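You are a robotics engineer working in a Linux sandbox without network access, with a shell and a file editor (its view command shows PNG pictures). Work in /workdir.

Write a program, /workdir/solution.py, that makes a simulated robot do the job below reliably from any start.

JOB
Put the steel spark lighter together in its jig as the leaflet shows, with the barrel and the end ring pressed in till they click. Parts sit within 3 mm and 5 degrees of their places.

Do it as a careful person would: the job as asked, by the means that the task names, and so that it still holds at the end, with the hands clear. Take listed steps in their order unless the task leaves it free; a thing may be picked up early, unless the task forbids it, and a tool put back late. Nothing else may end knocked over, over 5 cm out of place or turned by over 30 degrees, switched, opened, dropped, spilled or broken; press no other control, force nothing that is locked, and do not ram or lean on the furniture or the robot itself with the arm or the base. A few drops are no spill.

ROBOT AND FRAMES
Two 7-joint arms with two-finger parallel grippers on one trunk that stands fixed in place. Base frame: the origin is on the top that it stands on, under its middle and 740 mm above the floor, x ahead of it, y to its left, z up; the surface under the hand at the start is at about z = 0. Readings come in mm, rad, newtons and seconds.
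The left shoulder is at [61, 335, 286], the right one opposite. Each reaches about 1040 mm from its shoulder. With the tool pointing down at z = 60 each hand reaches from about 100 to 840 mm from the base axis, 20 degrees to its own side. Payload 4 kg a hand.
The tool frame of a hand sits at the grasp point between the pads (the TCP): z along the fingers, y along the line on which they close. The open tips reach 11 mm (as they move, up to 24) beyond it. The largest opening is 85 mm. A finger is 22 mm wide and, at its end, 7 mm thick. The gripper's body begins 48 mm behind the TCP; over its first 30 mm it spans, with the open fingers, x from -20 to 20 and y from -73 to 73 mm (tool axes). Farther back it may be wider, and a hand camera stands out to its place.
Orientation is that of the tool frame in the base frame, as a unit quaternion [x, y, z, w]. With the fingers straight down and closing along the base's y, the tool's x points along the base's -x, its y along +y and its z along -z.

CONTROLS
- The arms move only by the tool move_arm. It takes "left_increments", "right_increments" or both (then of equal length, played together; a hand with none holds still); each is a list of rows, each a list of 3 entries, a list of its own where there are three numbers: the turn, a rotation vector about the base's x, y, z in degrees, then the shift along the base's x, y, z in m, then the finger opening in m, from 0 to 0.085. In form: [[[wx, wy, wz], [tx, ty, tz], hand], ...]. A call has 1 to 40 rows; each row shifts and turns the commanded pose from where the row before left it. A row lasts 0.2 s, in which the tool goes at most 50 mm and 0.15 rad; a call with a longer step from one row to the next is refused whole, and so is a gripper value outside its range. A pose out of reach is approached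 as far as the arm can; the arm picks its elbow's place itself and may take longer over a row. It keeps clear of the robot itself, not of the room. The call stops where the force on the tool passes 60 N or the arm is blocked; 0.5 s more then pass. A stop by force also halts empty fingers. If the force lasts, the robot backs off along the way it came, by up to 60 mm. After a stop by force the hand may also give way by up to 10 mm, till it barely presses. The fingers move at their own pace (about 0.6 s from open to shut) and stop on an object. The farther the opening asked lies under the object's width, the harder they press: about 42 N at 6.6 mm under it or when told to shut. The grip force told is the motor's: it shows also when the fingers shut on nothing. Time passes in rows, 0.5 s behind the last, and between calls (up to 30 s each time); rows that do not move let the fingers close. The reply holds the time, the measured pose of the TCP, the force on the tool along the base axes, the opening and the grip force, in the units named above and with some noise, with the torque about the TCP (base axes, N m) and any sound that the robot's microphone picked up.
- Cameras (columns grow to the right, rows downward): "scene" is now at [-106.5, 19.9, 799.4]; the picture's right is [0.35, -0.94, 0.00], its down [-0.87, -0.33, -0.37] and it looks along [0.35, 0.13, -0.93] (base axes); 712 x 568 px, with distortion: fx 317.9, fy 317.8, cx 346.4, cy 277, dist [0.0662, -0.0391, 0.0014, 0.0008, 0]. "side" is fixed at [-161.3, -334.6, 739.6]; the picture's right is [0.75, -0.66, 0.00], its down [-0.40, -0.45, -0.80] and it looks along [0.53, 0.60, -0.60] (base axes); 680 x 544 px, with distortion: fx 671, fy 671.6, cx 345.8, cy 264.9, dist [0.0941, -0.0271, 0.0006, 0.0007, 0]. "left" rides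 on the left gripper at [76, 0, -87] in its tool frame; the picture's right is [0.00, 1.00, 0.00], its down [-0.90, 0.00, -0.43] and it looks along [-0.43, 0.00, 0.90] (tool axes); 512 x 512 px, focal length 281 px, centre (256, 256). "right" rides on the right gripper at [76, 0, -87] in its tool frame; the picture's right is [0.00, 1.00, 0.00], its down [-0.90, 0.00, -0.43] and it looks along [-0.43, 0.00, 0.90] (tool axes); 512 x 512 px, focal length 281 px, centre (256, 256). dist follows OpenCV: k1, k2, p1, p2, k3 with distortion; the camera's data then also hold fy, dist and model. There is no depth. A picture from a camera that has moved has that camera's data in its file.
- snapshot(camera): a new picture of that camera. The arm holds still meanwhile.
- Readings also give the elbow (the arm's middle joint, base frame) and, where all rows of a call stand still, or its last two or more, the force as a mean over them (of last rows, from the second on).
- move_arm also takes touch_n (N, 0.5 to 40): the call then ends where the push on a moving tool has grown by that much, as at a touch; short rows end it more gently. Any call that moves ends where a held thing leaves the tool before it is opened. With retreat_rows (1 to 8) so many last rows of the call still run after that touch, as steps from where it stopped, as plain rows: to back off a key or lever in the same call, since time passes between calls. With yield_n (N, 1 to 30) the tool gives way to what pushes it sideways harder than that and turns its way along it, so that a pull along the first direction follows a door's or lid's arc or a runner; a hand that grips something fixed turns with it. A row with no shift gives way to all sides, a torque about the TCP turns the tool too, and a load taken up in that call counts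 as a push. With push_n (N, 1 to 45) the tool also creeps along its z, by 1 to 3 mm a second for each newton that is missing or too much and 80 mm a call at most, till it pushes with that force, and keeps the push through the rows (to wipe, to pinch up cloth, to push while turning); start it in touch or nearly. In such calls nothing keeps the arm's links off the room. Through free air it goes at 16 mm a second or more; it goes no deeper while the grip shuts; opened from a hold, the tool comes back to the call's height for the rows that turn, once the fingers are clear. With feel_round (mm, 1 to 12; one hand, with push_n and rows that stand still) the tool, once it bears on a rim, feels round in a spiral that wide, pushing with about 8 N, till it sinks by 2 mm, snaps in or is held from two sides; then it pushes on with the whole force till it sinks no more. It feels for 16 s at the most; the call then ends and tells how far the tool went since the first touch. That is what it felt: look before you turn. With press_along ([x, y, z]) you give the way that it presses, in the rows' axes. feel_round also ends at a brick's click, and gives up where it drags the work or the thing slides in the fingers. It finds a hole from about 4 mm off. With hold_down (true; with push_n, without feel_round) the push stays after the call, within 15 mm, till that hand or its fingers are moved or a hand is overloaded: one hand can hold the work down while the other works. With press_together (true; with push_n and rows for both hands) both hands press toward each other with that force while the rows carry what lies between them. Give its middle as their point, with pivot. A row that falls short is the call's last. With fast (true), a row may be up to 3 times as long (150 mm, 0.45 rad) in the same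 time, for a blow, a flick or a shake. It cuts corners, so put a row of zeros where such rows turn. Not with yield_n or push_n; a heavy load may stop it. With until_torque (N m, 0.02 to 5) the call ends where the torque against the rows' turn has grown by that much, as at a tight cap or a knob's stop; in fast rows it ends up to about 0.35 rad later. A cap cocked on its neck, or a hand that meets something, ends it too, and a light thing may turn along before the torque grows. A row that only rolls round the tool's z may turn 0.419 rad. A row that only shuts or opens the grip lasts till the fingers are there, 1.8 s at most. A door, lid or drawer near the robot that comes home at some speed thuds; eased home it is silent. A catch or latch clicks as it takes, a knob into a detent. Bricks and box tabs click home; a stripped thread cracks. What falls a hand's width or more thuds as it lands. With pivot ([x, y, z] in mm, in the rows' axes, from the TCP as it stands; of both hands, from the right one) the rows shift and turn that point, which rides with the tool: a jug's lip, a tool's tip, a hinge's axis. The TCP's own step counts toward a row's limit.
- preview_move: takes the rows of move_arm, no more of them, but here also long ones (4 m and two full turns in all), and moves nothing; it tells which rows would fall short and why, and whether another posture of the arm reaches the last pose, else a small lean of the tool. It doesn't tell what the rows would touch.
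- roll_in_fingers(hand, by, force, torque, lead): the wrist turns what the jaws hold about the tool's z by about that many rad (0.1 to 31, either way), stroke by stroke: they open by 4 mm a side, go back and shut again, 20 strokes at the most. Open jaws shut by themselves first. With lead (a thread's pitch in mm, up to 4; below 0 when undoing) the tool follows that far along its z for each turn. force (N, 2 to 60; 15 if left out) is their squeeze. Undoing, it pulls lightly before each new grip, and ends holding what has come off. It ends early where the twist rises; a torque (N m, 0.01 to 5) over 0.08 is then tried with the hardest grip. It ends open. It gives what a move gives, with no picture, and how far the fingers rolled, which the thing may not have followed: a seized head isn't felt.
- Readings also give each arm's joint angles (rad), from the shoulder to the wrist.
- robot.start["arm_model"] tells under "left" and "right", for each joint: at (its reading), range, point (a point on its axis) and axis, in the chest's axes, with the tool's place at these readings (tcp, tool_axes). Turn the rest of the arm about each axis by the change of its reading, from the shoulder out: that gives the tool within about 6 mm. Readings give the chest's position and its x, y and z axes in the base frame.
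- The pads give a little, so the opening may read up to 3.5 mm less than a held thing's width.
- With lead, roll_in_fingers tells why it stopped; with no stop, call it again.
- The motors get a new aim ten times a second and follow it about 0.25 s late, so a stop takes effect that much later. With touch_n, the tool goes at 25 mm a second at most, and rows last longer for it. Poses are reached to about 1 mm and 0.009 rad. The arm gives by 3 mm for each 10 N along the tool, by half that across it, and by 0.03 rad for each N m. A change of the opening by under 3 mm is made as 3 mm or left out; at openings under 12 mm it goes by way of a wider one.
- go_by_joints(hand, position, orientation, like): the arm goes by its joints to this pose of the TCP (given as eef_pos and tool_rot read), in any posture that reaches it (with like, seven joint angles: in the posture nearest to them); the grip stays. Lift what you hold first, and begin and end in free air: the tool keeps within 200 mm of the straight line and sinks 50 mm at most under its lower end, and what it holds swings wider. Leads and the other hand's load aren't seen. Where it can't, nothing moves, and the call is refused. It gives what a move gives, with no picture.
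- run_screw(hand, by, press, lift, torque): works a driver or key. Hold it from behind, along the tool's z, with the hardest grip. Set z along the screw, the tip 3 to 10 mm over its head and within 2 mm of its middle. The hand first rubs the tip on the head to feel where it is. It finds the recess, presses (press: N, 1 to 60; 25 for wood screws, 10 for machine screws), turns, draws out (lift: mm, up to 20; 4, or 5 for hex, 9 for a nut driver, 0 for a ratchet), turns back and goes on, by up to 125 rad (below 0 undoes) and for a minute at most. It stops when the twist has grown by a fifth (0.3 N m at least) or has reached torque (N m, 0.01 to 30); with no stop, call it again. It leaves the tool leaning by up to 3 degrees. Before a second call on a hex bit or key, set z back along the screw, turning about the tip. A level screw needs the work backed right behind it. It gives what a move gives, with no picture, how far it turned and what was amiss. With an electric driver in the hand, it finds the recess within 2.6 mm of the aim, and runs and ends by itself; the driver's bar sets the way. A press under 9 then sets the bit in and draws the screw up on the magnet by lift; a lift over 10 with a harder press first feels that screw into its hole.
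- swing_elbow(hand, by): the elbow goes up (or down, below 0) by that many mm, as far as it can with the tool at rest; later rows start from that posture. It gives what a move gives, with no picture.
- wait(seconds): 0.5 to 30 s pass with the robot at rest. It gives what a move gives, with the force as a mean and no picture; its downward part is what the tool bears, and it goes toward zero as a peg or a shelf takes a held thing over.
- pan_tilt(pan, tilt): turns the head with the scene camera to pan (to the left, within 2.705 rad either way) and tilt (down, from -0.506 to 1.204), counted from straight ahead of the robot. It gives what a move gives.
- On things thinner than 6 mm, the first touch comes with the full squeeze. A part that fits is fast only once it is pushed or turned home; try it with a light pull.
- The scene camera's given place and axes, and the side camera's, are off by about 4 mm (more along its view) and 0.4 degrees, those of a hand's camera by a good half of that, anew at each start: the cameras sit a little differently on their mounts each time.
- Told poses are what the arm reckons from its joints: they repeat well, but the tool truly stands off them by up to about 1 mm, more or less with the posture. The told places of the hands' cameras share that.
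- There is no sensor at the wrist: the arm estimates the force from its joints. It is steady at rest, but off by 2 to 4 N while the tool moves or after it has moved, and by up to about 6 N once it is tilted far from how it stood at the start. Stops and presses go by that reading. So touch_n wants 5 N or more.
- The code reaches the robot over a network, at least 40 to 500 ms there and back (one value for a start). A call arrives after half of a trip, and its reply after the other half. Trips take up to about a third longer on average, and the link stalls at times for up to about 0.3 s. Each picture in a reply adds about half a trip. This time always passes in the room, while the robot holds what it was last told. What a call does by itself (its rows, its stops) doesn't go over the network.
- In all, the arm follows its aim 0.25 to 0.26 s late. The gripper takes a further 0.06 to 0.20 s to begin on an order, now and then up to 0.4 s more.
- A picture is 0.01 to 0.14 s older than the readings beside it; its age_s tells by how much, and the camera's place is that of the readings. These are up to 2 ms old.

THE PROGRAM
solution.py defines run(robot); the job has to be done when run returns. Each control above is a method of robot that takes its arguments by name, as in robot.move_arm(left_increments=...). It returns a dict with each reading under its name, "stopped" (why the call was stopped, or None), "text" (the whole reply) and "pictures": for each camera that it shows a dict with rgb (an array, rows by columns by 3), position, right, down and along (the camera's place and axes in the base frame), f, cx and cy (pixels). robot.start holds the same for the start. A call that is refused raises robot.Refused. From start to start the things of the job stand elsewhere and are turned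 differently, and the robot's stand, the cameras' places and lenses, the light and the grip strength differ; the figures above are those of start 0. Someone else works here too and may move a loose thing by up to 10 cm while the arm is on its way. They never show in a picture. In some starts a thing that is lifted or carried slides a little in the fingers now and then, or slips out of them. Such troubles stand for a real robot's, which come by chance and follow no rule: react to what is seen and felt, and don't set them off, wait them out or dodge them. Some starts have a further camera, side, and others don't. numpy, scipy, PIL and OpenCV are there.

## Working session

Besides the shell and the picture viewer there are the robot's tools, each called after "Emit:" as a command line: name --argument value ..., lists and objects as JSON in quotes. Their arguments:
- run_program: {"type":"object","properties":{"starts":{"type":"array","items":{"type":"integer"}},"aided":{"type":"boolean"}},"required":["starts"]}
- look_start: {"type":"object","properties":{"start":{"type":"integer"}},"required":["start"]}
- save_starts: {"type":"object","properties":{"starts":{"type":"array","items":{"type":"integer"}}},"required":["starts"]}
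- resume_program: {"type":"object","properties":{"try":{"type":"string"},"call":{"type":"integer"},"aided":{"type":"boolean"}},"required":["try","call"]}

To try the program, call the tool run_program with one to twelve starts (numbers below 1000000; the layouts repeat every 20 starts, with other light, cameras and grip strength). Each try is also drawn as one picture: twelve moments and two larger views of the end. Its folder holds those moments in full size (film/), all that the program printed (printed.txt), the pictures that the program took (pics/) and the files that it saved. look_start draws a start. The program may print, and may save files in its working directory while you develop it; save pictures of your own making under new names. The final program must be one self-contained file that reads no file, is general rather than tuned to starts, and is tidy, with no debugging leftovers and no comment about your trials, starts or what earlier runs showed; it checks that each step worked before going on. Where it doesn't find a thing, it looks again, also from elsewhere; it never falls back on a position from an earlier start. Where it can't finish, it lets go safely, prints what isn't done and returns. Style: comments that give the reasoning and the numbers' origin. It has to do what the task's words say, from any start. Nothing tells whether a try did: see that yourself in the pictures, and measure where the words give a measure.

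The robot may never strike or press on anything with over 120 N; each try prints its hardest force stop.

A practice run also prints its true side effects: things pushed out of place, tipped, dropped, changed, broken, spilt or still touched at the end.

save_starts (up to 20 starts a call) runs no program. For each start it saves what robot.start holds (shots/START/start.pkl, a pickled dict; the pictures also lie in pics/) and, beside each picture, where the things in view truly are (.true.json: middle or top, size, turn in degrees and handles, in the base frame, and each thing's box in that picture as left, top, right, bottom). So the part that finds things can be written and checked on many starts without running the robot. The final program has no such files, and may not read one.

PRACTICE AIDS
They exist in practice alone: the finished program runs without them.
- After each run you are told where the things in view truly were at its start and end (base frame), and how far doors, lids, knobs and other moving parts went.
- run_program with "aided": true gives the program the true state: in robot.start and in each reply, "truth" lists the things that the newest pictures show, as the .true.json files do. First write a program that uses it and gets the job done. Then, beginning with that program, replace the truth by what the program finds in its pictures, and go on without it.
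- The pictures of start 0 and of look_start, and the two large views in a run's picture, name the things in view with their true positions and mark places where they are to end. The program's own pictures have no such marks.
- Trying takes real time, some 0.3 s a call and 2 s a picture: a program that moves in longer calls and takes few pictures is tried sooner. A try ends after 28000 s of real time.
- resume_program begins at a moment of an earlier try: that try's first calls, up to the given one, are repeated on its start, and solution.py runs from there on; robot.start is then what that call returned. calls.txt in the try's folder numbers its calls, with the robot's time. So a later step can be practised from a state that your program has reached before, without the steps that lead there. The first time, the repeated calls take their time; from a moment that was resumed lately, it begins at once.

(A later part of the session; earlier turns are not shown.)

```bash
cd /workdir && cat src/60_job.py
```

```text
# --------------------------------------------------------------------------
# The job
# --------------------------------------------------------------------------

# The leaflet's steps in their order. Heights are those of the part's foot over
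# the foot of `base`, and follow from the parts' sizes:
#   seat     where it ends
#   mouth    where it would first meet what is already in the jig
#   gates    (thing, height) wherever it enters a close fit
#   let_go   where the fingers can open, and `lowest` where they open at the latest
Step = collections.namedtuple("Step", "base seat mouth gates let_go lowest")
STEPS = {
    "grip": Step("jig", 86, 92, [("jig", 92)], 87, 86),
    "barrel": Step("grip", -72, 24, [("grip", 5)], -67, -72),
    "electrode": Step("barrel", 4, 142, [("barrel", 66)], 64, 56),
    "crystal": Step("barrel", 90, 142, [("barrel", 142)], 137, 131),
    "slug": Step("barrel", 108, 142, [("barrel", 142)], 138, 134),
    "plunger": Step("barrel", 124, 142, [("barrel", 142)], 127, 124.5),
    "ring": Step("barrel", 134, 177, [("plunger", 168), ("barrel", 142)], 137, 134),
}
# How far (degrees) each can lean in its seat.
PLAY = {"jig": 0.1, "grip": 0.4, "barrel": 0.3, "plunger": 1.5, "ring": 2}
# These vanish in the barrel.
HIDDEN = ("electrode", "crystal", "slug")
# These are pressed home with the fingertips, at this gap: the ring's leaves the plunger free.
PRESSED = {"barrel": 0, "ring": 14}
# Survey points over the board (x, and y to the hand's own side); each new try takes the next.
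SURVEYS = [(85, 150), (30, 260), (100, 50)]
# A part that is where the fit has it shows 0.45 to 0.7 of its edges.
SUPPORTED = 0.3


class Job:
    def __init__(self, robot):
        self.robot, self.readings = robot, dict(robot.start, sounds=[])
        self.world = {name: SHAPES[name].at(np.eye(4)) for name in ("table", "robot")}
        self.arms = left, right = [Arm(robot, side, self.readings, self.world) for side in ("left", "right")]
        left.other, right.other = right, left
        self.placed = []         # the parts that are in the jig
        self.clicked = []        # those of them that were heard to click
        self.worker = left       # the arm that put the last one in

    # ---- Looking round

    def prepare(self):
        """Find the board, the leaflet and the jig, and learn how the hand cameras truly sit."""
        for arm in self.arms:
            # At the height of its home a hand clears the leaflet, the tallest thing on the table.
            arm.rise(max(0, arm.home[2, 3] - arm.T[2, 3]), 30)
        for arm in self.arms:
            arm.park()
        self.world["board"] = self.glimpse_board()
        for attempt in range(len(SURVEYS)):
            views = self.overview(attempt)
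            if self.find_furniture(views) and all(map(self.calibrate, self.arms, views)):
                for arm, view in zip(self.arms, views):
                    view.T = view.told @ arm.mount
                self.find_furniture(views, calibrated=True)
                return
        raise Setback("the board, the leaflet and the jig weren't all found")

    def glimpse_board(self):
        board = find_board([View(self.robot.start["pictures"]["scene"])])
        for pan in (0, 0.4, -0.4):
            if board is None:
                self.robot.pan_tilt(pan=pan, tilt=1.15)
                board = find_board([View(self.robot.snapshot(camera="scene")["pictures"]["scene"])])
        if board is None:
            raise Setback("the board wasn't found")
        return board

    def overview(self, attempt):
        """One picture from each hand, 430 mm up, which together show the board and all round it."""
        x, y = SURVEYS[attempt % len(SURVEYS)]
        views = []
        for arm in self.arms:
            T = stance(self.world["board"].foot + (x, y * arm.sign, 0), 430, 0, 90)
            if arm.sign * (T - arm.other.T)[1, 3] < 280:
                arm.other.park()
            arm.opening = 0 if arm.load else 85
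            arm.travel(T)
            views.append(arm.look())
        return views

    def find_furniture(self, views, calibrated=False):
        world = self.world
        board = find_board(views) or world["board"]
        leaflet = find_leaflet(views, board)
        if leaflet is None:
            return False
        flat = looseness((5, 5, 0.1), (0.01, 0.01, 1))
        camera = looseness(0.5, 0.1) if calibrated else looseness((2, 2, 3), 0.3)
        fit(views, [(board, flat), (leaflet, flat)], [([view], camera) for view in views], width=8)
        world.update(board=board, leaflet=leaflet, wall=SHAPES["wall"].at(leaflet.T))
        world.update({name: SHAPES[name].at(board.T @ shift(place)) for name, place in RACKED.items()})
        return calibrated or self.find(views, "jig")

    def calibrate(self, arm, overview):
        """Fit the camera's mount to pictures of the jig from three sides, where its errors show differently."""
        arm.other.park()
        jig, views = self.upright("jig"), [overview]
        overview.T = overview.told @ arm.mount
        for side in (-1, 0, 1):
            arm.travel(stance(jig.foot + 50 * Z, 250, heading(jig.foot - arm.shoulder) + 110 * side, 68, aside=33 * side))
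            views.append(arm.look())
        fit(views, [(jig, looseness((5, 5, 0.1), 0.05))], [(views, looseness((2, 2, 3), 0.3))], width=8)
        if min(Trace(view, jig, [], 2).support() for view in views) < SUPPORTED:
            return False
        arm.mount, self.world["jig"] = inv(overview.told) @ overview.T, jig
        return True

    def loose(self):
        held = [arm.load.name for arm in self.arms if arm.load]
        return [name for name in STEPS if name not in self.placed + held]

    def find(self, views, name):
        """Bring the thing up to date: where it was, else anywhere. It is forgotten if it isn't seen."""
        old = self.world.pop(name, None)
        score, body = track(views, old, self.world) if old else (0, None)
        if score < (FOUND if name in RACKED else LIKELY):
            score, body = max((score, body), search(views, name, self.world), key=lambda found: found[0])
        if score > FOUND:
            self.world[name] = body
        return score > FOUND

    def survey(self, needed=()):
        """Find the jig and the loose parts; look from elsewhere while a needed one is missing."""
        # Big things first: each one that is found explains its own patch of colour.
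        names = ["jig"] + sorted(self.loose(), key=lambda name: -np.ptp(SHAPES[name].corners, axis=0).max())
        jig = self.world["jig"]
        for attempt in range(len(SURVEYS)):
            views = self.overview(attempt)
            names = [name for name in names if not self.find(views, name)]
            if not set(names) & {"jig", *needed}:
                break
        moved = (self.world.setdefault("jig", jig).foot - jig.foot) * (1, 1, 0)
        for name in set(self.placed) - set(HIDDEN):
            self.world[name].T = shift(moved) @ self.world[name].T

    def inspect(self, name):
        """Measure the part from near by. Returns the arm that looked."""
        for attempt in range(3):
            if name in self.world:
                old = self.world[name]
                arm, poses = close_views(self.arms, old)
                arm.other.park()
                arm.opening, views = 85, []
                for T in poses:
                    arm.travel(T)
                    views.append(arm.look())
                score, body = track(views, old, self.world)
                if score < (FOUND if name in RACKED else SURE):
                    score, body = max((score, body), search(views, name, self.world, old.middle), key=lambda found: found[0])
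                if score > FOUND:
                    self.world[name] = body
                    if attempt or self.neighbours_stayed(views, body):
                        return arm
            self.survey([name])
        raise Setback(f"the {name} wasn't found")

    def neighbours_stayed(self, views, body):
        """Check those parts that are near enough to have been put in the fingers' way."""
        for name in set(self.loose()) & set(self.world) - {body.name}:
            old = self.world[name]
            screens = [b for b in self.world.values() if b.name not in (name, "board", "table")]
            clear = [view for view in views if view.sees(old.corners, screens + view.screens).all()]
            if clear and np.linalg.norm((old.middle - body.middle)[:2]) < 170:
                if track(clear, old, self.world)[0] < FOUND - 0.2:
                    return False
        return True

    # ---- Places in the jig

    def level(self, name):
        """The height from which the part's step is counted."""
        return self.world[STEPS[name].base].foot[2]

    def height(self, body):
        return body.foot[2] - self.level(body.name)

    def upright(self, name):
        """The jig or a part in it, righted and at its proper height."""
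        body = self.world[name]
        T = about(body.middle, swing(body.axis, Z)) @ body.T
        T[2, 3] = ground(self.world, body.foot, name) if name == "jig" else self.level(name) + STEPS[name].seat
        return body.at(T)

    def opening(self, thing):
        """Where the thing takes the next part: at its top, but the grip at the hole in its floor."""
        return self.world[thing].foot if thing == "grip" else self.world[thing].top

    def seat(self, name, height, spin=0):
        """The part's pose at that height over its place; the grip's wings lie along the board."""
        x, y, _ = self.opening(STEPS[name].base)
        return shift(x, y, self.level(name) + height) @ turn(Z, heading(self.world["board"].T[:3, 1]) + spin)

    def seats(self, name):
        return [self.seat(name, STEPS[name].let_go, spin) for spin in ((0, 180) if name == "grip" else ROUND)]

    def wing_error(self, grip):
        return wrap(heading(grip.T[:3, 0]) - heading(self.world["board"].T[:3, 1]), 180)

    # ---- Taking a part

    def fetch(self, name):
        """Take the part with a grasp that can put it in; where there is none, first set it down better."""
        step, handles = STEPS[name], HANDLES[name]
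        for _ in range(4):
            arm = self.inspect(name)
            arms, body = [arm, arm.other], self.world[name]
            grasp = choose_grasp(arms, body, handles, lambda load: self.seats(name), step.mouth + HOVER - step.let_go)
            if grasp:
                self.pick(grasp)
                return grasp.arm
            spots = free_spots(self.world, name)
            for lying in ways_to_rest(name):
                # The grip comes to lie flat only when it is held by its wings.
                grasp = choose_grasp(arms, body, handles[-1:] if lying else handles, lambda load: rests(load, spots, lying), 40)
                if grasp:
                    self.pick(grasp)
                    self.set_down(grasp.arm, [lying])
                    break
            else:
                break
        raise Setback(f"no grasp reaches the {name}")

    def pick(self, grasp):
        arm, body = grasp.arm, self.world[grasp.load.name]
        arm.other.park()
        arm.opening = grasp.opening
        height = hover_height(body, grasp.T, grasp.opening)
        arm.travel(shift(0, 0, height) @ grasp.T)
        # One more look: the part may have been moved, and this arm has errors of its own.
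        score, seen = track([arm.look()], body, self.world, looseness((2, 2, 0.3), (0.5, 0.5, 3)))
        if score < FOUND - 0.1 or np.linalg.norm(seen.middle - body.middle) > 5:
            raise Setback(f"the {body.name} is no longer where it was")
        goal = shift((seen.middle - body.middle) * (1, 1, 0)) @ grasp.T
        arm.slide(shift(0, 0, height - HOVER + 4) @ goal, 8)
        if not arm.slide(goal, 3, touch_n=7) and arm.T[2, 3] > goal[2, 3] + 2:
            raise Setback(f"the fingers met something over the {body.name}")
        arm.set_fingers(0)
        arm.width = grasp.width
        if not arm.holds():
            raise Setback(f"the fingers didn't close on the {body.name}")
        # The pads have centred the part; along them it is where the hand happened to stop.
        arm.load = body.at(shift((inv(arm.T) @ goal)[:3, 3] * (1, 0, 1)) @ grasp.load.T)
        del self.world[body.name]
        # The rack's holes are 45 mm deep.
        arm.rise(60 if body.name in RACKED else 20, 6)
        self.check_hold(arm)

    def check_hold(self, arm):
        if not arm.holds():
            raise Setback(f"the {arm.load.name} slipped out of the fingers")

    def set_down(self, arm, ways):
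        load = arm.load
        spots = free_spots(self.world, load.name)
        for lying in ways:
            T = put_pose(arm, load, arm.width, rests(load, spots, lying), 40)[1]
            if T is not None:
                arm.other.park()
                arm.travel(shift(0, 0, 25) @ T)
                self.check_hold(arm)
                if arm.slide(shift(0, 0, 10) @ T, 3, touch_n=6):
                    arm.slide(shift(0, 0, -1) @ T, 1.2, touch_n=5)
                self.world[load.name] = self.let_go(arm)
                return
        raise Setback(f"there is no place to set the {load.name} down")

    def let_go(self, arm):
        """Open the fingers and lift them off the part, which is returned as it was let go."""
        body, arm.load = arm.held, None
        arm.set_fingers(arm.width + 12)
        arm.rise(hover_height(body, arm.T, arm.opening) + 10, 8)
        return body

    # ---- Putting a part in

    def watch(self, arm, aim, poses):
        """Bring the other hand to where it sees this one at those poses from the side."""
        arm.other.opening = 85
        for T in itertools.islice(side_views(arm.other, aim, poses), 8):
            with contextlib.suppress(NoWay):
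                return arm.other.travel(T)
        raise Setback("the other hand can't get a view of the jig")

    def sight(self, arm, fresh=None, first=False):
        """Fit what is in the jig and in the hand to a picture from each hand. Returns their supports by name.

        A part and its hole show in the same pictures, so the cameras' and the arms'
        errors drop out of the offset between them. `fresh` names a part whose height
        is in question; `first` says that the held one may have shifted since it was seen.
        """
        views = [arm.look(), arm.other.look()]
        cameras = [(views[:1], looseness(0.7, 0.15)), (views[1:], looseness(1.5, 0.3))]
        known, sought = [], []
        for name in ["jig"] + [name for name in self.placed if name not in HIDDEN + (fresh,)]:
            self.world[name] = self.upright(name)
            known.append((self.world[name], looseness((1, 1, 0.1 if name == "jig" else 0.6), (PLAY[name], PLAY[name], 3))))
        if fresh:
            sought.append((self.world[fresh], looseness((0.8, 0.8, 3), (PLAY[fresh], PLAY[fresh], 3))))
        if arm.load:
            # The pads leave a part free to slide along them and to swing about their line.
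            spreads = ((3, 0.8, 3), (0.7, 2, 4)) if first else ((0.8, 0.6, 1.5), (0.2, 0.3, 1))
            sought.append((arm.held, looseness(*spreads, arm.T)))
        bodies = [body for body, _ in known + sought]
        fixed = [body for body in self.world.values() if body not in bodies]
        fit(views, known, cameras, fixed + bodies[len(known):], width=6)
        supports = fit(views, known + sought, cameras, fixed, width=7 if first else 4 if fresh else 3)
        if arm.load:
            arm.load = arm.load.at(inv(arm.T) @ bodies[-1].T)
        return {body.name: support for body, support in zip(bodies, supports)}

    def aligned(self, arm, thing, height):
        """The tool pose that holds the part upright at that height, in line with the thing's opening."""
        held = arm.held
        righted = swing(held.axis, Z)
        if held.name == "grip":
            righted = turn(Z, -self.wing_error(held.at(righted @ held.T))) @ righted
        return shift(*self.opening(thing)[:2], self.level(held.name) + height) @ righted @ shift(-held.foot) @ arm.T

    def insert(self, arm):
        """Lower the held part into its place, by sight and by touch."""
        name = arm.load.name
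        step = STEPS[name]
        lift = step.mouth + HOVER - step.let_go
        T = put_pose(arm, arm.load, arm.width, self.seats(name), lift)[1]
        if T is None:
            raise Setback(f"the {name} can't be put in as it is held")
        arm.other.park()
        arm.travel(shift(0, 0, lift) @ T)
        self.watch(arm, self.world[step.base].top, [T, arm.T])
        for _ in range(3):
            self.check_hold(arm)
            supports = self.sight(arm, first=True)
            if min(supports[name], supports[step.base]) < SUPPORTED:
                raise Setback(f"the {name} or the {step.base} doesn't show where it should")
            arm.slide(self.aligned(arm, step.gates[0][0], step.mouth + 8), 5, touch_n=6)
            if all(any(self.pass_gate(arm, *gate) for _ in range(2)) for gate in step.gates):
                return
            arm.rise(step.mouth + HOVER - self.height(arm.held), 6)
        raise Setback(f"the {name} didn't go in")

    def pass_gate(self, arm, thing, gate):
        """Line the part up just over a close fit and lower it through. False if it doesn't get in."""
        name = arm.load.name
        step = STEPS[name]
        for _ in range(3):
            if abs(self.height(arm.held) - gate - 7) > 2.5:
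                arm.slide(self.aligned(arm, thing, gate + 7), 4, touch_n=7)
            self.check_hold(arm)
            self.sight(arm)
            here = self.aligned(arm, thing, gate + 7)
            if np.linalg.norm((here - arm.T)[:2, 3]) < 1.5:
                break
            arm.slide(here, 2, touch_n=7)
        near = self.aligned(arm, thing, gate + 1.5)
        arm.slide(near, 2, touch_n=6)
        arm.settle(near, apply(inv(near), self.opening(thing)), 0.45)
        if (thing, gate) != step.gates[-1]:
            arm.slide(self.aligned(arm, thing, gate - 7), 1.2, touch_n=6)
            return self.height(arm.held) < gate - 4
        # As deep as the fingertips allow, so that the part has little way to fall.
        poses = [self.aligned(arm, thing, height) for height in np.arange(step.let_go, step.lowest - 0.1, -0.5)]
        free = np.cumprod(clearances(poses, hand_points(arm.width), self.world.values(), 1) >= 0)
        goal, through = poses[max(0, free.sum() - 1)], self.aligned(arm, thing, gate - 4)
        # Rows of 1.2 mm keep a touch under 10 N, less than makes a part slide in the fingers.
        legs = [(through, 1.2), (shift(0, 0, 6) @ goal, 3)] if through[2, 3] > goal[2, 3] + 10 else []
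        all(arm.slide(T, mm, touch_n=6) for T, mm in legs + [(goal, 1.2)])
        self.check_hold(arm)
        if self.height(arm.held) > min(step.let_go + 2, gate - 1.2):
            return False
        # A short part can tip over the rim without any force to speak of.
        return name not in HIDDEN or (self.sight(arm)[name] > SUPPORTED
                                      and np.linalg.norm((arm.held.top - self.opening(thing))[:2]) < 2.5)

    def put_in(self, name):
        """One step of the leaflet, up to the check that the part is where it should be."""
        step = STEPS[name]
        arm = self.worker = next((arm for arm in self.arms if arm.load), None) or self.fetch(name)
        self.readings["sounds"].clear()
        self.insert(arm)
        self.world[name] = self.let_go(arm)
        if name in HIDDEN:
            arrived = self.look_into_barrel(arm, name)
        else:
            self.world[name] = SHAPES[name].at(self.seat(name, self.height(self.world[name])))
            arrived = self.sits(arm, name, 4.5 if name in PRESSED else 2.5)
        if not arrived:
            raise Setback(f"the {name} didn't end in its place")
        self.placed.append(name)

    def sits(self, arm, name, within):
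        """Whether the pictures show the part that near (mm) to its height, and within 3 degrees."""
        support, body = self.sight(arm, fresh=name)[name], self.world[name]
        return (support > SUPPORTED and abs(self.height(body) - STEPS[name].seat) < within
                and body.tilt < 3.5 and (name != "grip" or abs(self.wing_error(body)) < 2.5))

    def look_into_barrel(self, arm, name):
        arm.other.park()
        arm.opening, barrel = 85, self.world["barrel"]
        body = self.world.pop(name)
        arm.travel(easiest(arm, [stance(barrel.top, 135, azimuth, 90) for azimuth in ROUND], 85, arm.obstacles()))
        view = arm.look()
        return True

    # ---- Pressing a part home

    def press_home(self, name):
        """Press with the fingertips till the part clicks: with 45 N, the most that such a fit takes."""
        arm, gap = self.worker, PRESSED[name]
        # The fingertips wait over the plunger, where that stands out of the ring.
        rise = self.world["plunger" if name == "ring" else name].top[2] - self.world[name].top[2] + 8
        obstacles = [b for b in arm.obstacles(name, arm.other.home) if b.name != "plunger"]
        T = easiest(arm, [shift(self.world[name].top + fingertip(gap) * Z) @ turn(Z, spin) @ DOWN for spin in ROUND], gap, obstacles)
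        waiting = shift(0, 0, rise + HOVER) @ T
        if np.linalg.norm(turn_vector(arm.T, T)) > 0.15 or np.linalg.norm((arm.T - waiting)[:3, 3]) > 40:
            arm.other.park()
            arm.opening = 36
            arm.travel(waiting)
            self.watch(arm, self.world[name].top, [T, waiting])
            if not self.sits(arm, name, 4.5):
                raise Setback(f"the {name} doesn't show in its place")
        T[:3, 3] = self.world[name].top + fingertip(gap) * Z
        arm.opening = gap
        arm.slide(shift(0, 0, rise) @ T, 6, rest=2)
        arm.slide(shift(0, 0, 4) @ T, 3, touch_n=6)
        if arm.T[2, 3] < T[2, 3] + 6:
            arm.slide(shift(0, 0, -6) @ T, 1.2, touch_n=6)
            arm.play([], rest=12, push_n=45)
        # After a push the aim lies up to 20 mm deep.
        arm.rise(25, 6)
        arm.opening = 36
        arm.slide(shift(0, 0, rise + HOVER) @ T, 8)
        if any("snap" in sound or "click" in sound for sound in self.readings["sounds"]):
            self.clicked.append(name)
        if not self.sits(arm, name, 2.5) or name not in self.clicked:
            raise Setback(f"the {name} hasn't clicked home")

    # ---- The whole job

    def recover(self, keep_hold):
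        """Get clear after a setback, and see afresh where everything is."""
        for arm in self.arms:
            if arm.load and not arm.holds():
                arm.load = None
            if arm.opening == 0 and not arm.load:
                arm.set_fingers(min(arm.gap + 12, 85))
        # The longest part needs the hand at 290 mm to be clear of the jig.
        for arm in self.arms:
            arm.rise(max(0, 300 - arm.T[2, 3]), 12)
        self.survey()
        for arm in self.arms:
            if arm.load and not keep_hold:
                self.set_down(arm, ways_to_rest(arm.load.name))

    def persist(self, action, name):
        """Try a step up to six times. A hold that has failed twice is given up for a new one."""
        for attempt in range(6):
            try:
                if attempt:
                    self.recover(keep_hold=attempt % 2)
                return action(name)
            except (Setback, self.robot.Refused) as setback:
                print(f"Setback with the {name}: {setback}.")
        raise Setback(f"the {name} is not in its place")

    def work(self):
        self.prepare()
        self.survey(self.loose())
        for name in STEPS:
            self.persist(self.put_in, name)
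            if name in PRESSED:
                self.persist(self.press_home, name)


def run(robot):
    job = Job(robot)
    try:
        job.work()
    except Setback as setback:
        print("Not done:", setback)
    for arm in job.arms:
        arm.park()
```

```bash
cd /workdir && cat src/30_fit.py src/35_find.py
```

```text
# --------------------------------------------------------------------------
# Pictures, and fitting bodies to their edges
# --------------------------------------------------------------------------

def ramp(values, zero, one):
    return np.clip((values - zero) / (one - zero), 0, 1)


def colour_classes(rgb):
    """How blue, red, yellow, grey and black each pixel is, from 0 to 1, whatever the light.

    Ratios of the channels don't change in shade. With the board's blue set to a
    warmth of -0.48, wood reads +0.5 and steel, black and white about 0; red has
    a greenness under -0.2, yellow over 0.12, and all else about 0.
    """
    r, g, b = np.moveaxis(np.log(cv2.GaussianBlur(rgb, (0, 0), 0.8) + 6), 2, 0)
    warmth, green = r - b, g - (r + b) / 2
    board = (warmth < -0.2) & (g > np.log(60))
    if board.sum() > 1000:
        warmth, green = warmth - np.median(warmth[board]) - 0.48, green - np.median(green[board]) + 0.02
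    red, yellow = ramp(green, -0.12, -0.24), ramp(green, 0.08, 0.16)
    plain = 1 - np.maximum(red, yellow)
    grey = ramp(np.abs(warmth + 0.02), 0.33, 0.23) * plain
    # Black takes on the tint of what lies round it, but has under half its
    # brightness; where it shines it is grey.
    brightness = cv2.GaussianBlur(rgb.max(2), (0, 0), 0.8)
    relative = brightness / (cv2.medianBlur(np.uint8(brightness), 71) + 1.0)
    return {"blue": ramp(warmth, -0.28, -0.38) * plain, "red": red, "yellow": yellow, "grey": grey,
            "black": np.maximum(ramp(relative, 0.58, 0.45) * plain, grey)}


class View:
    """A picture with its camera's pose. `screens` are the bodies that may hide things."""

    def __init__(self, picture, mount=None, screens=()):
        self.f, self.centre = picture["f"], np.array([picture["cx"], picture["cy"]]) - 0.5
        self.rgb = picture["rgb"].astype(np.float32)
        if "dist" in picture:
            lens = np.array([[self.f, 0, self.centre[0]], [0, self.f, self.centre[1]], [0, 0, 1]])
            self.rgb = cv2.undistort(self.rgb, lens, np.array(picture["dist"], float))
        axes = np.column_stack([picture[k] for k in ("right", "down", "along")])
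        self.told = frame(Rotation.from_matrix(axes).as_matrix(), picture["position"])
        self.T = self.told if mount is None else self.told @ mount
        self.screens = list(screens)
        self.colours = colour_classes(self.rgb)
        # Light smoothing takes out the grain; slopes are taken relative to the
        # brightness, so that an edge counts alike in light and in shade.
        smooth = cv2.GaussianBlur(self.rgb, (0, 0), 0.6)
        self.slopes = [cv2.Scharr(smooth, -1, dx, 1 - dx) / 32 for dx in (1, 0)]
        self.level = cv2.GaussianBlur(self.rgb.mean(2), (0, 0), 2.5) + 25

    @property
    def eye(self):
        return self.T[:3, 3]

    def project(self, points):
        local = apply(inv(self.T), points)
        return self.centre + self.f * local[..., :2] / np.maximum(local[..., 2:], 1)

    def ray(self, pixels):
        flat = (np.asarray(pixels, float) - self.centre) / self.f
        return unit(np.concatenate([flat, np.ones_like(flat[..., :1])], -1) @ self.T[:3, :3].T)

    def on_level(self, pixels, z):
        """Where the pixels' rays meet the height z."""
        ray = self.ray(pixels)
        return self.eye + ray * (z - self.eye[2]) / np.minimum(ray[..., 2:], -0.05)

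    def scale(self, point):
        """Pixels to a millimetre at that point."""
        return self.f / max(apply(inv(self.T), point)[2], 1)

    def cover(self, bodies):
        """A mask of the pixels that the bodies cover, each solid taken as convex."""
        mask = np.zeros(self.rgb.shape[:2], np.uint8)
        for body in bodies:
            for solid in body.solids:
                points = apply(body.T, solid.corners)
                points = points[(points - self.eye) @ self.T[:3, 2] > 20]
                if len(points) > 2:
                    cv2.fillConvexPoly(mask, cv2.convexHull(np.int32(self.project(points) * 8)), 1, shift=3)
        return mask

    def sees(self, points, bodies):
        """Which points lie in the picture with none of the bodies in front of them."""
        pixels = self.project(points)
        seen = np.all((pixels > 4) & (pixels < np.array(self.rgb.shape[1::-1]) - 5), 1)
        # Steps of 1 mm near the point catch the thinnest wall, the barrel's 1.5 mm.
        steps = np.r_[0.7:30:1.0, 30:170:2.5]
        towards = unit(self.eye - points)
        for body in bodies:
            size = np.linalg.norm(body.high - body.low) / 2
            live = seen & (np.linalg.norm(np.cross(body.middle - points, towards), axis=1) < size)
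            if live.any():
                trail = points[live, None] + steps[:, None] * towards[live, None]
                blocked = body.distance(trail.reshape(-1, 3), 0) < -0.12
                seen[live] = ~blocked.reshape(-1, len(steps)).any(1)
        return seen


def sample(image, pixels):
    pixels = pixels.astype(np.float32)
    return cv2.remap(image, pixels[..., 0], pixels[..., 1], cv2.INTER_CUBIC, borderMode=cv2.BORDER_REPLICATE)


class Trace:
    """A body's visible edge points in one view, with the picture's edges across each of them."""

    def __init__(self, view, body, others, width):
        self.view, self.body = view, body
        # A point every 2 pixels or so; big bodies get a few hundred in all.
        step = max(2 / view.scale(body.middle), np.linalg.norm(body.high - body.low) / 120)
        eye = apply(inv(body.T), view.eye)
        curves = [c for s in body.solids for c in s.edges(eye, step)]
        points = apply(body.T, np.vstack([c[0] for c in curves]))
        tangents = np.vstack([c[1] for c in curves]) @ body.T[:3, :3].T
        seen = view.sees(points, [body] + others + view.screens)
        self.points, tangents = points[seen], tangents[seen]
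        self.count = len(self.points)
        if not self.count:
            return
        self.pixels = view.project(self.points)
        along = unit(view.project(self.points + 0.1 * tangents) - self.pixels)
        self.normals = np.c_[-along[:, 1], along[:, 0]]
        # How far each pixel moves across its edge for a millimetre along x, y, z.
        self.gain = np.stack([((view.project(self.points + 0.1 * e) - self.pixels) * self.normals).sum(1) * 10
                              for e in np.eye(3)], 1)
        offsets = np.arange(-width - 1, width + 1.1, 0.5)
        grid = self.pixels[:, None] + offsets[:, None] * self.normals[:, None]
        gx, gy = (sample(g, grid) for g in view.slopes)
        across = ((gx * self.normals[:, :1, None] + gy * self.normals[:, 1:, None]) ** 2).sum(2)
        height = np.sqrt(across)
        a, b, c = height[:, :-2], height[:, 1:-1], height[:, 2:]
        self.offsets = offsets[1:-1] + 0.25 * (a - c) / np.minimum(a - 2 * b + c, -1e-6)
        # Grain gives a relative slope of about 0.02 a pixel; 0.07 counts as half an edge.
        # An edge that runs across the model's counts for nothing.
        relative = b / sample(view.level, grid[:, 1:-1])
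        aligned = (across / ((gx ** 2 + gy ** 2).sum(2) + 1e-6))[:, 1:-1]
        self.strength = ((b > a) & (b >= c)) * relative ** 2 / (relative ** 2 + 0.07 ** 2) * aligned ** 3
        best = np.argsort(-self.strength, 1)[:, :int(3 + width / 2)]
        self.strength = np.take_along_axis(self.strength, best, 1)
        self.offsets = np.take_along_axis(self.offsets, best, 1).clip(-99, 99)

    def match(self, moved, sigma):
        """Weights of the picture's edges, for points that have moved by `moved` pixels."""
        return self.strength * np.exp(-0.5 * ((self.offsets - moved[..., None]) / sigma) ** 2)

    def support(self, sigma=0.8):
        """The share of the points that lie on an edge of the picture."""
        return float(self.match(np.zeros(self.count), sigma).max(1).mean()) if self.count else 0.0

    def rows(self, pivot):
        """Pixel motion for a shift (mm) and a turn (rad) about the pivot."""
        return np.c_[self.gain, np.cross(self.points - pivot, self.gain)]


def looseness(mm, degrees, axes=None):
    """The weight matrix of a prior, from its spreads along and about three axes."""
    weights = np.diag(1 / np.r_[np.broadcast_to(mm, 3), np.radians(np.broadcast_to(degrees, 3))] ** 2)
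    both = np.kron(np.eye(2), np.eye(3) if axes is None else axes[:3, :3])
    return both @ weights @ both.T


def nudge(step, pivot):
    return shift(step[:3]) @ about(pivot, frame(Rotation.from_rotvec(step[3:]).as_matrix()))


def fit(views, free, cameras=(), fixed=(), width=5):
    """Move bodies, and cameras, till the bodies' edges lie on those of the pictures.

    free:    (body, prior) pairs; the prior ties the body to the pose it came with.
    cameras: (views, prior) pairs; the views share one error of the camera's
             mount, and the prior is in the camera's axes.
    Edges are sought within `width` pixels. Returns each free body's support.
    """
    bodies = [body for body, _ in free]
    priors = [prior for _, prior in list(free) + list(cameras)]
    prior = np.zeros((6 * len(priors),) * 2)
    for i, block in enumerate(priors):
        prior[6 * i:6 * i + 6, 6 * i:6 * i + 6] = block
    total = np.zeros(len(prior))
    for reach in (width, max(width / 2, 2.5), 2, None):
        traces = [Trace(v, b, [o for o in bodies + list(fixed) if o is not b], reach or 2)
                  for v in views for b in bodies]
        traces = [t for t in traces if t.count]
        if reach is None or not traces:
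            break
        jacobians = []
        for t in traces:
            J = np.zeros((t.count, len(total)))
            i = bodies.index(t.body)
            J[:, 6 * i:6 * i + 6] = t.rows(t.body.middle)
            for i, (group, _) in enumerate(cameras, len(bodies)):
                if t.view in group:
                    J[:, 6 * i:6 * i + 6] = -t.rows(t.view.eye) @ np.kron(np.eye(2), t.view.T[:3, :3])
            jacobians.append(J)
        step = np.zeros(len(total))
        # Edges are matched softly, first from afar and then ever more closely.
        for sigma in np.geomspace(reach / 2, max(reach / 6, 0.5), 10):
            lhs, rhs = prior.copy(), -prior @ total
            for t, J in zip(traces, jacobians):
                weights = t.match(J @ step, sigma)
                mass = weights.sum(1) + 1e-9
                # Neighbouring points err alike, so each counts for a third.
                trust = mass / (mass + 0.25) / (3 * sigma ** 2)
                lhs += J.T @ (J * trust[:, None])
                rhs += J.T @ (trust * (weights * t.offsets).sum(1) / mass)
            step = np.linalg.solve(lhs, rhs)
        total += step
        for i, body in enumerate(bodies):
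            body.T = nudge(step[6 * i:6 * i + 6], body.middle) @ body.T
        for i, (group, _) in enumerate(cameras, len(bodies)):
            for view in group:
                view.T = view.T @ nudge(step[6 * i:6 * i + 6], np.zeros(3))
    return [sum(t.support() * t.count for t in traces if t.body is b)
            / max(sum(t.count for t in traces if t.body is b), 1) for b in bodies]


# --------------------------------------------------------------------------
# Finding things in pictures
# --------------------------------------------------------------------------

# Both ends of these look and fit alike.
REVERSIBLE = ("crystal", "slug")
# These stand in the rack, at these places on the board.
RACKED = {"barrel": (62.5, 98, 11), "electrode": (62.5, 158, 11)}
# Edge support plus colour fill: the right thing scores from 0.75 (in glare) to 1.7,
# but up to 1.35 even in a wrong attitude.
FOUND, LIKELY, SURE = 0.7, 1.1, 1.4


def square(size):
    return np.ones((size, size), np.uint8)


def spread(view, mask, z):
    """The mask's biggest patch, laid on the height z."""
    contours = cv2.findContours(mask, cv2.RETR_EXTERNAL, cv2.CHAIN_APPROX_SIMPLE)[0]
    if not contours:
        return np.zeros((0, 2), np.float32)
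    return view.on_level(max(contours, key=cv2.contourArea)[:, 0], z)[:, :2].astype(np.float32)


def find_board(views):
    """The board, from the outline of its blue top; None if too little of it shows."""
    masks = [cv2.morphologyEx(np.uint8(v.colours["blue"] > 0.5), cv2.MORPH_OPEN, square(3)) for v in views]
    points = np.vstack([spread(v, cv2.morphologyEx(m, cv2.MORPH_CLOSE, square(9)), 11) for v, m in zip(views, masks)])
    if len(points) < 4:
        return None
    (x, y), (a, b), degrees = cv2.minAreaRect(points)
    if abs(min(a, b) - 240) > 40 or abs(max(a, b) - 560) > 100:
        return None
    return SHAPES["board"].at(shift(x, y, 0) @ turn(Z, wrap(degrees + 90 * (a > b), 180)))


def find_leaflet(views, board):
    """The leaflet, from the long edge on which its pale sheet stands behind the board."""
    points = []
    for view in views:
        pixels = np.stack(np.meshgrid(*map(np.arange, view.rgb.shape[1::-1])), -1)
        x, y, _ = np.moveaxis(apply(inv(board.T), view.on_level(pixels, 0)), 2, 0)
        mask = np.uint8((view.colours["grey"] > 0.5) & (x > 115) & (np.abs(y) < 500))
        # Opening by 15 pixels (25 mm) takes off any part that leans on the sheet.
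        points.append(spread(view, cv2.morphologyEx(mask, cv2.MORPH_OPEN, square(15)), 0))
    points = np.vstack(points)
    if len(points) < 4:
        return None
    hull = cv2.approxPolyDP(cv2.convexHull(points), 9, True)[:, 0]
    edges = [(a, b) for a, b in zip(hull, np.roll(hull, -1, 0)) if abs(np.linalg.norm(b - a) - 420) < 40]
    if not edges:
        return None
    a, b = min(edges, key=lambda e: (e[0] + e[1]) @ board.T[:2, 0])
    return SHAPES["leaflet"].at(shift(*(a + b) / 2, 0) @ turn(Z, wrap(heading(b - a) + 90, 180)))


def ground(world, point, without=None):
    """The height of what a part at that place would rest on."""
    tops = [0.0]
    for body in (world[name] for name in ("board", "jig") if name in world and name != without):
        x, y, _ = apply(inv(body.T), point)
        tops += [body.foot[2] + s.high[2] for s in body.solids if s.distance(np.array([[x, y, s.high[2] - 0.1]]), 1) < 0]
    return max(tops)


def painted(body):
    """The coloured solids of a body, as a body."""
    return Body(body.name, [s for s in body.solids if s.colour], body.T)


def attitudes(name, upright):
    """The ways in which the part may stand, or else lie or lean, so close that its ends move by 8 mm."""
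    shape = SHAPES[name]
    step = min(30, np.degrees(8 / np.linalg.norm(shape.corners - painted(shape).middle, axis=1).max()))
    spins = np.arange(0, 180, step) if name == "grip" else [0]
    if upright:
        return [turn(Z, s) for s in spins]
    # Besides lying flat, parts lean on the board's edge or the leaflet by about 35 or 70 degrees.
    tilts = {"grip": (90,), "jig": (), "barrel": (90,), "electrode": (90,)}.get(name, (35, 70, 90, 110, 145))
    result = [turn(Z, h) @ turn(X, t) for t in tilts if t <= 90 or name not in REVERSIBLE for h in np.arange(0, 360, step)]
    if name == "grip":
        result += [turn(Z, h) @ turn(X, 30) @ turn(Z, s) for h in range(0, 360, 45) for s in range(0, 180, 20)]
    if name in ("grip", "ring"):
        result += [turn(Z, s) @ turn(X, 180) for s in spins]
    return result


def colour_map(view, name, others):
    """Where the picture has the part's colour, leaving out what the other things explain."""
    colour = painted(SHAPES[name]).solids[0].colour
    known = [b for b in others + view.screens if b.name not in ("table", "board", "wall")]
    if colour == "red":
        known = [b for b in known if b.name in ("grip", "plunger")]
    else:
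        # The rack and the holder have dark holes, and look yellow in strong light.
        known += [Body("board", b.solids[1:], b.T) for b in others if b.name == "board" and name not in RACKED]
    return view.colours[colour] * (1 - cv2.dilate(view.cover(known), square(3)))


def likeness(views, maps, body, others, sigma=0.8):
    """Edge support, plus how well the colour fills the body's outline and stops there."""
    scores, weights = [0], [1e-9]
    for view, colours in zip(views, maps):
        trace = Trace(view, body, others, max(2, 2 * sigma))
        inside = view.cover([painted(body)])
        if trace.count < 12 or not inside.any():
            continue
        around = cv2.dilate(inside, square(9)) - cv2.dilate(inside, square(3))
        fill = cv2.mean(colours, inside)[0] - cv2.mean(colours, around)[0]
        scores.append(trace.support(sigma) + fill)
        weights.append(trace.count)
    return float(np.average(scores, weights=weights))


def resting(body):
    """The prior of a part at rest: standing, it can only shift and spin."""
    if min(body.tilt, 180 - body.tilt) < 4:
        return looseness((4, 4, 0.7), (1, 1, 15) if body.name in RACKED else (0.3, 0.3, 15))
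    return looseness((4, 4, 2), 12)


def track(views, body, world, prior=None):
    """The body fitted afresh from where it was, with its score."""
    body, others = body.at(body.T), [b for b in world.values() if b.name != body.name]
    fit(views, [(body, resting(body) if prior is None else prior)], fixed=others)
    if prior is None and 4 < body.tilt < 176:
        # Depth is what the pictures tell least well, but the part has to rest on something.
        gap = min(b.distance(body.corners, 5).min() for b in others if b.name in ("table", "board", "jig"))
        body.T = shift(0, 0, -gap) @ body.T
        fit(views, [(body, looseness((2, 2, 0.3), 2))], fixed=others, width=3)
    return likeness(views, [colour_map(v, body.name, others) for v in views], body, others), body


def patches(view, colours, shape, world, near):
    """The middle pixels of the colour's patches that lie on the table and could be the shape."""
    size = np.prod(np.sort(shape.high - shape.low)[1:])
    # Opening takes off the grey line, up to 4 pixels wide, where blue and wood meet.
    width = 5 if shape.solids[0].colour in ("grey", "black") else 3
    mask = cv2.morphologyEx(np.uint8(colours > 0.5), cv2.MORPH_CLOSE, square(width))
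    _, _, stats, centres = cv2.connectedComponentsWithStats(cv2.morphologyEx(mask, cv2.MORPH_OPEN, square(width)))
    for area, pixel in zip(stats[1:, cv2.CC_STAT_AREA], centres[1:]):
        place = view.on_level(pixel, 20)
        on_table = place[0] > 60 and abs(place[1] - world["board"].foot[1]) < 520
        on_ray = near is None or np.linalg.norm(np.cross(near - view.eye, view.ray(pixel))) < 45
        if on_table and on_ray and 0.1 < area / view.scale(place) ** 2 / size < 3:
            yield pixel


def laid(shape, T, view, pixel, world):
    """The shape in that attitude on the pixel's line of sight, as far along it as the ground allows."""
    anchor, corners = painted(shape.at(T)).middle, shape.at(T).corners
    lowest = corners[corners[:, 2] < corners[:, 2].min() + 0.3].mean(0)
    for level in {ground(world, view.on_level(pixel, z + anchor[2] - lowest[2]) + lowest - anchor, shape.name) for z in (0, 11)}:
        body = shape.at(shift(view.on_level(pixel, level + anchor[2] - lowest[2]) - anchor) @ T)
        if world["leaflet"].distance(body.corners, 0).min() > -6:
            yield body


def search(views, name, world, near=None):
    """The best (score, body) for the part, on any patch of its colour (within 45 mm of `near`)."""
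    shape, others = SHAPES[name], [b for b in world.values() if b.name != name]
    maps = [colour_map(v, name, others) for v in views]
    spots = [(v, pixel) for v, colours in zip(views, maps) for pixel in patches(v, colours, painted(shape), world, near)]
    best = (0, None)
    for upright in (True, False):
        guesses = [(likeness(views, maps, body, others, 2), i, body) for i, spot in enumerate(spots)
                   for T in attitudes(name, upright) for body in laid(shape, T, *spot, world)]
        guesses.sort(key=lambda g: -g[0])
        for _, _, body in guesses[:3 if upright else 6]:
            score, body = track(views, body, world)
            # A leaning pose has more freedom to fit, so it has to be clearly better.
            if score > best[0] + (0.1 if best[1] and not upright and best[1].tilt < 4 else 0):
                best = (score, body)
        if best[0] > (LIKELY if near is None else SURE):
            break
        spots = [spots[i] for i in list(dict.fromkeys(g[1] for g in guesses))[:3]]
    return best
```

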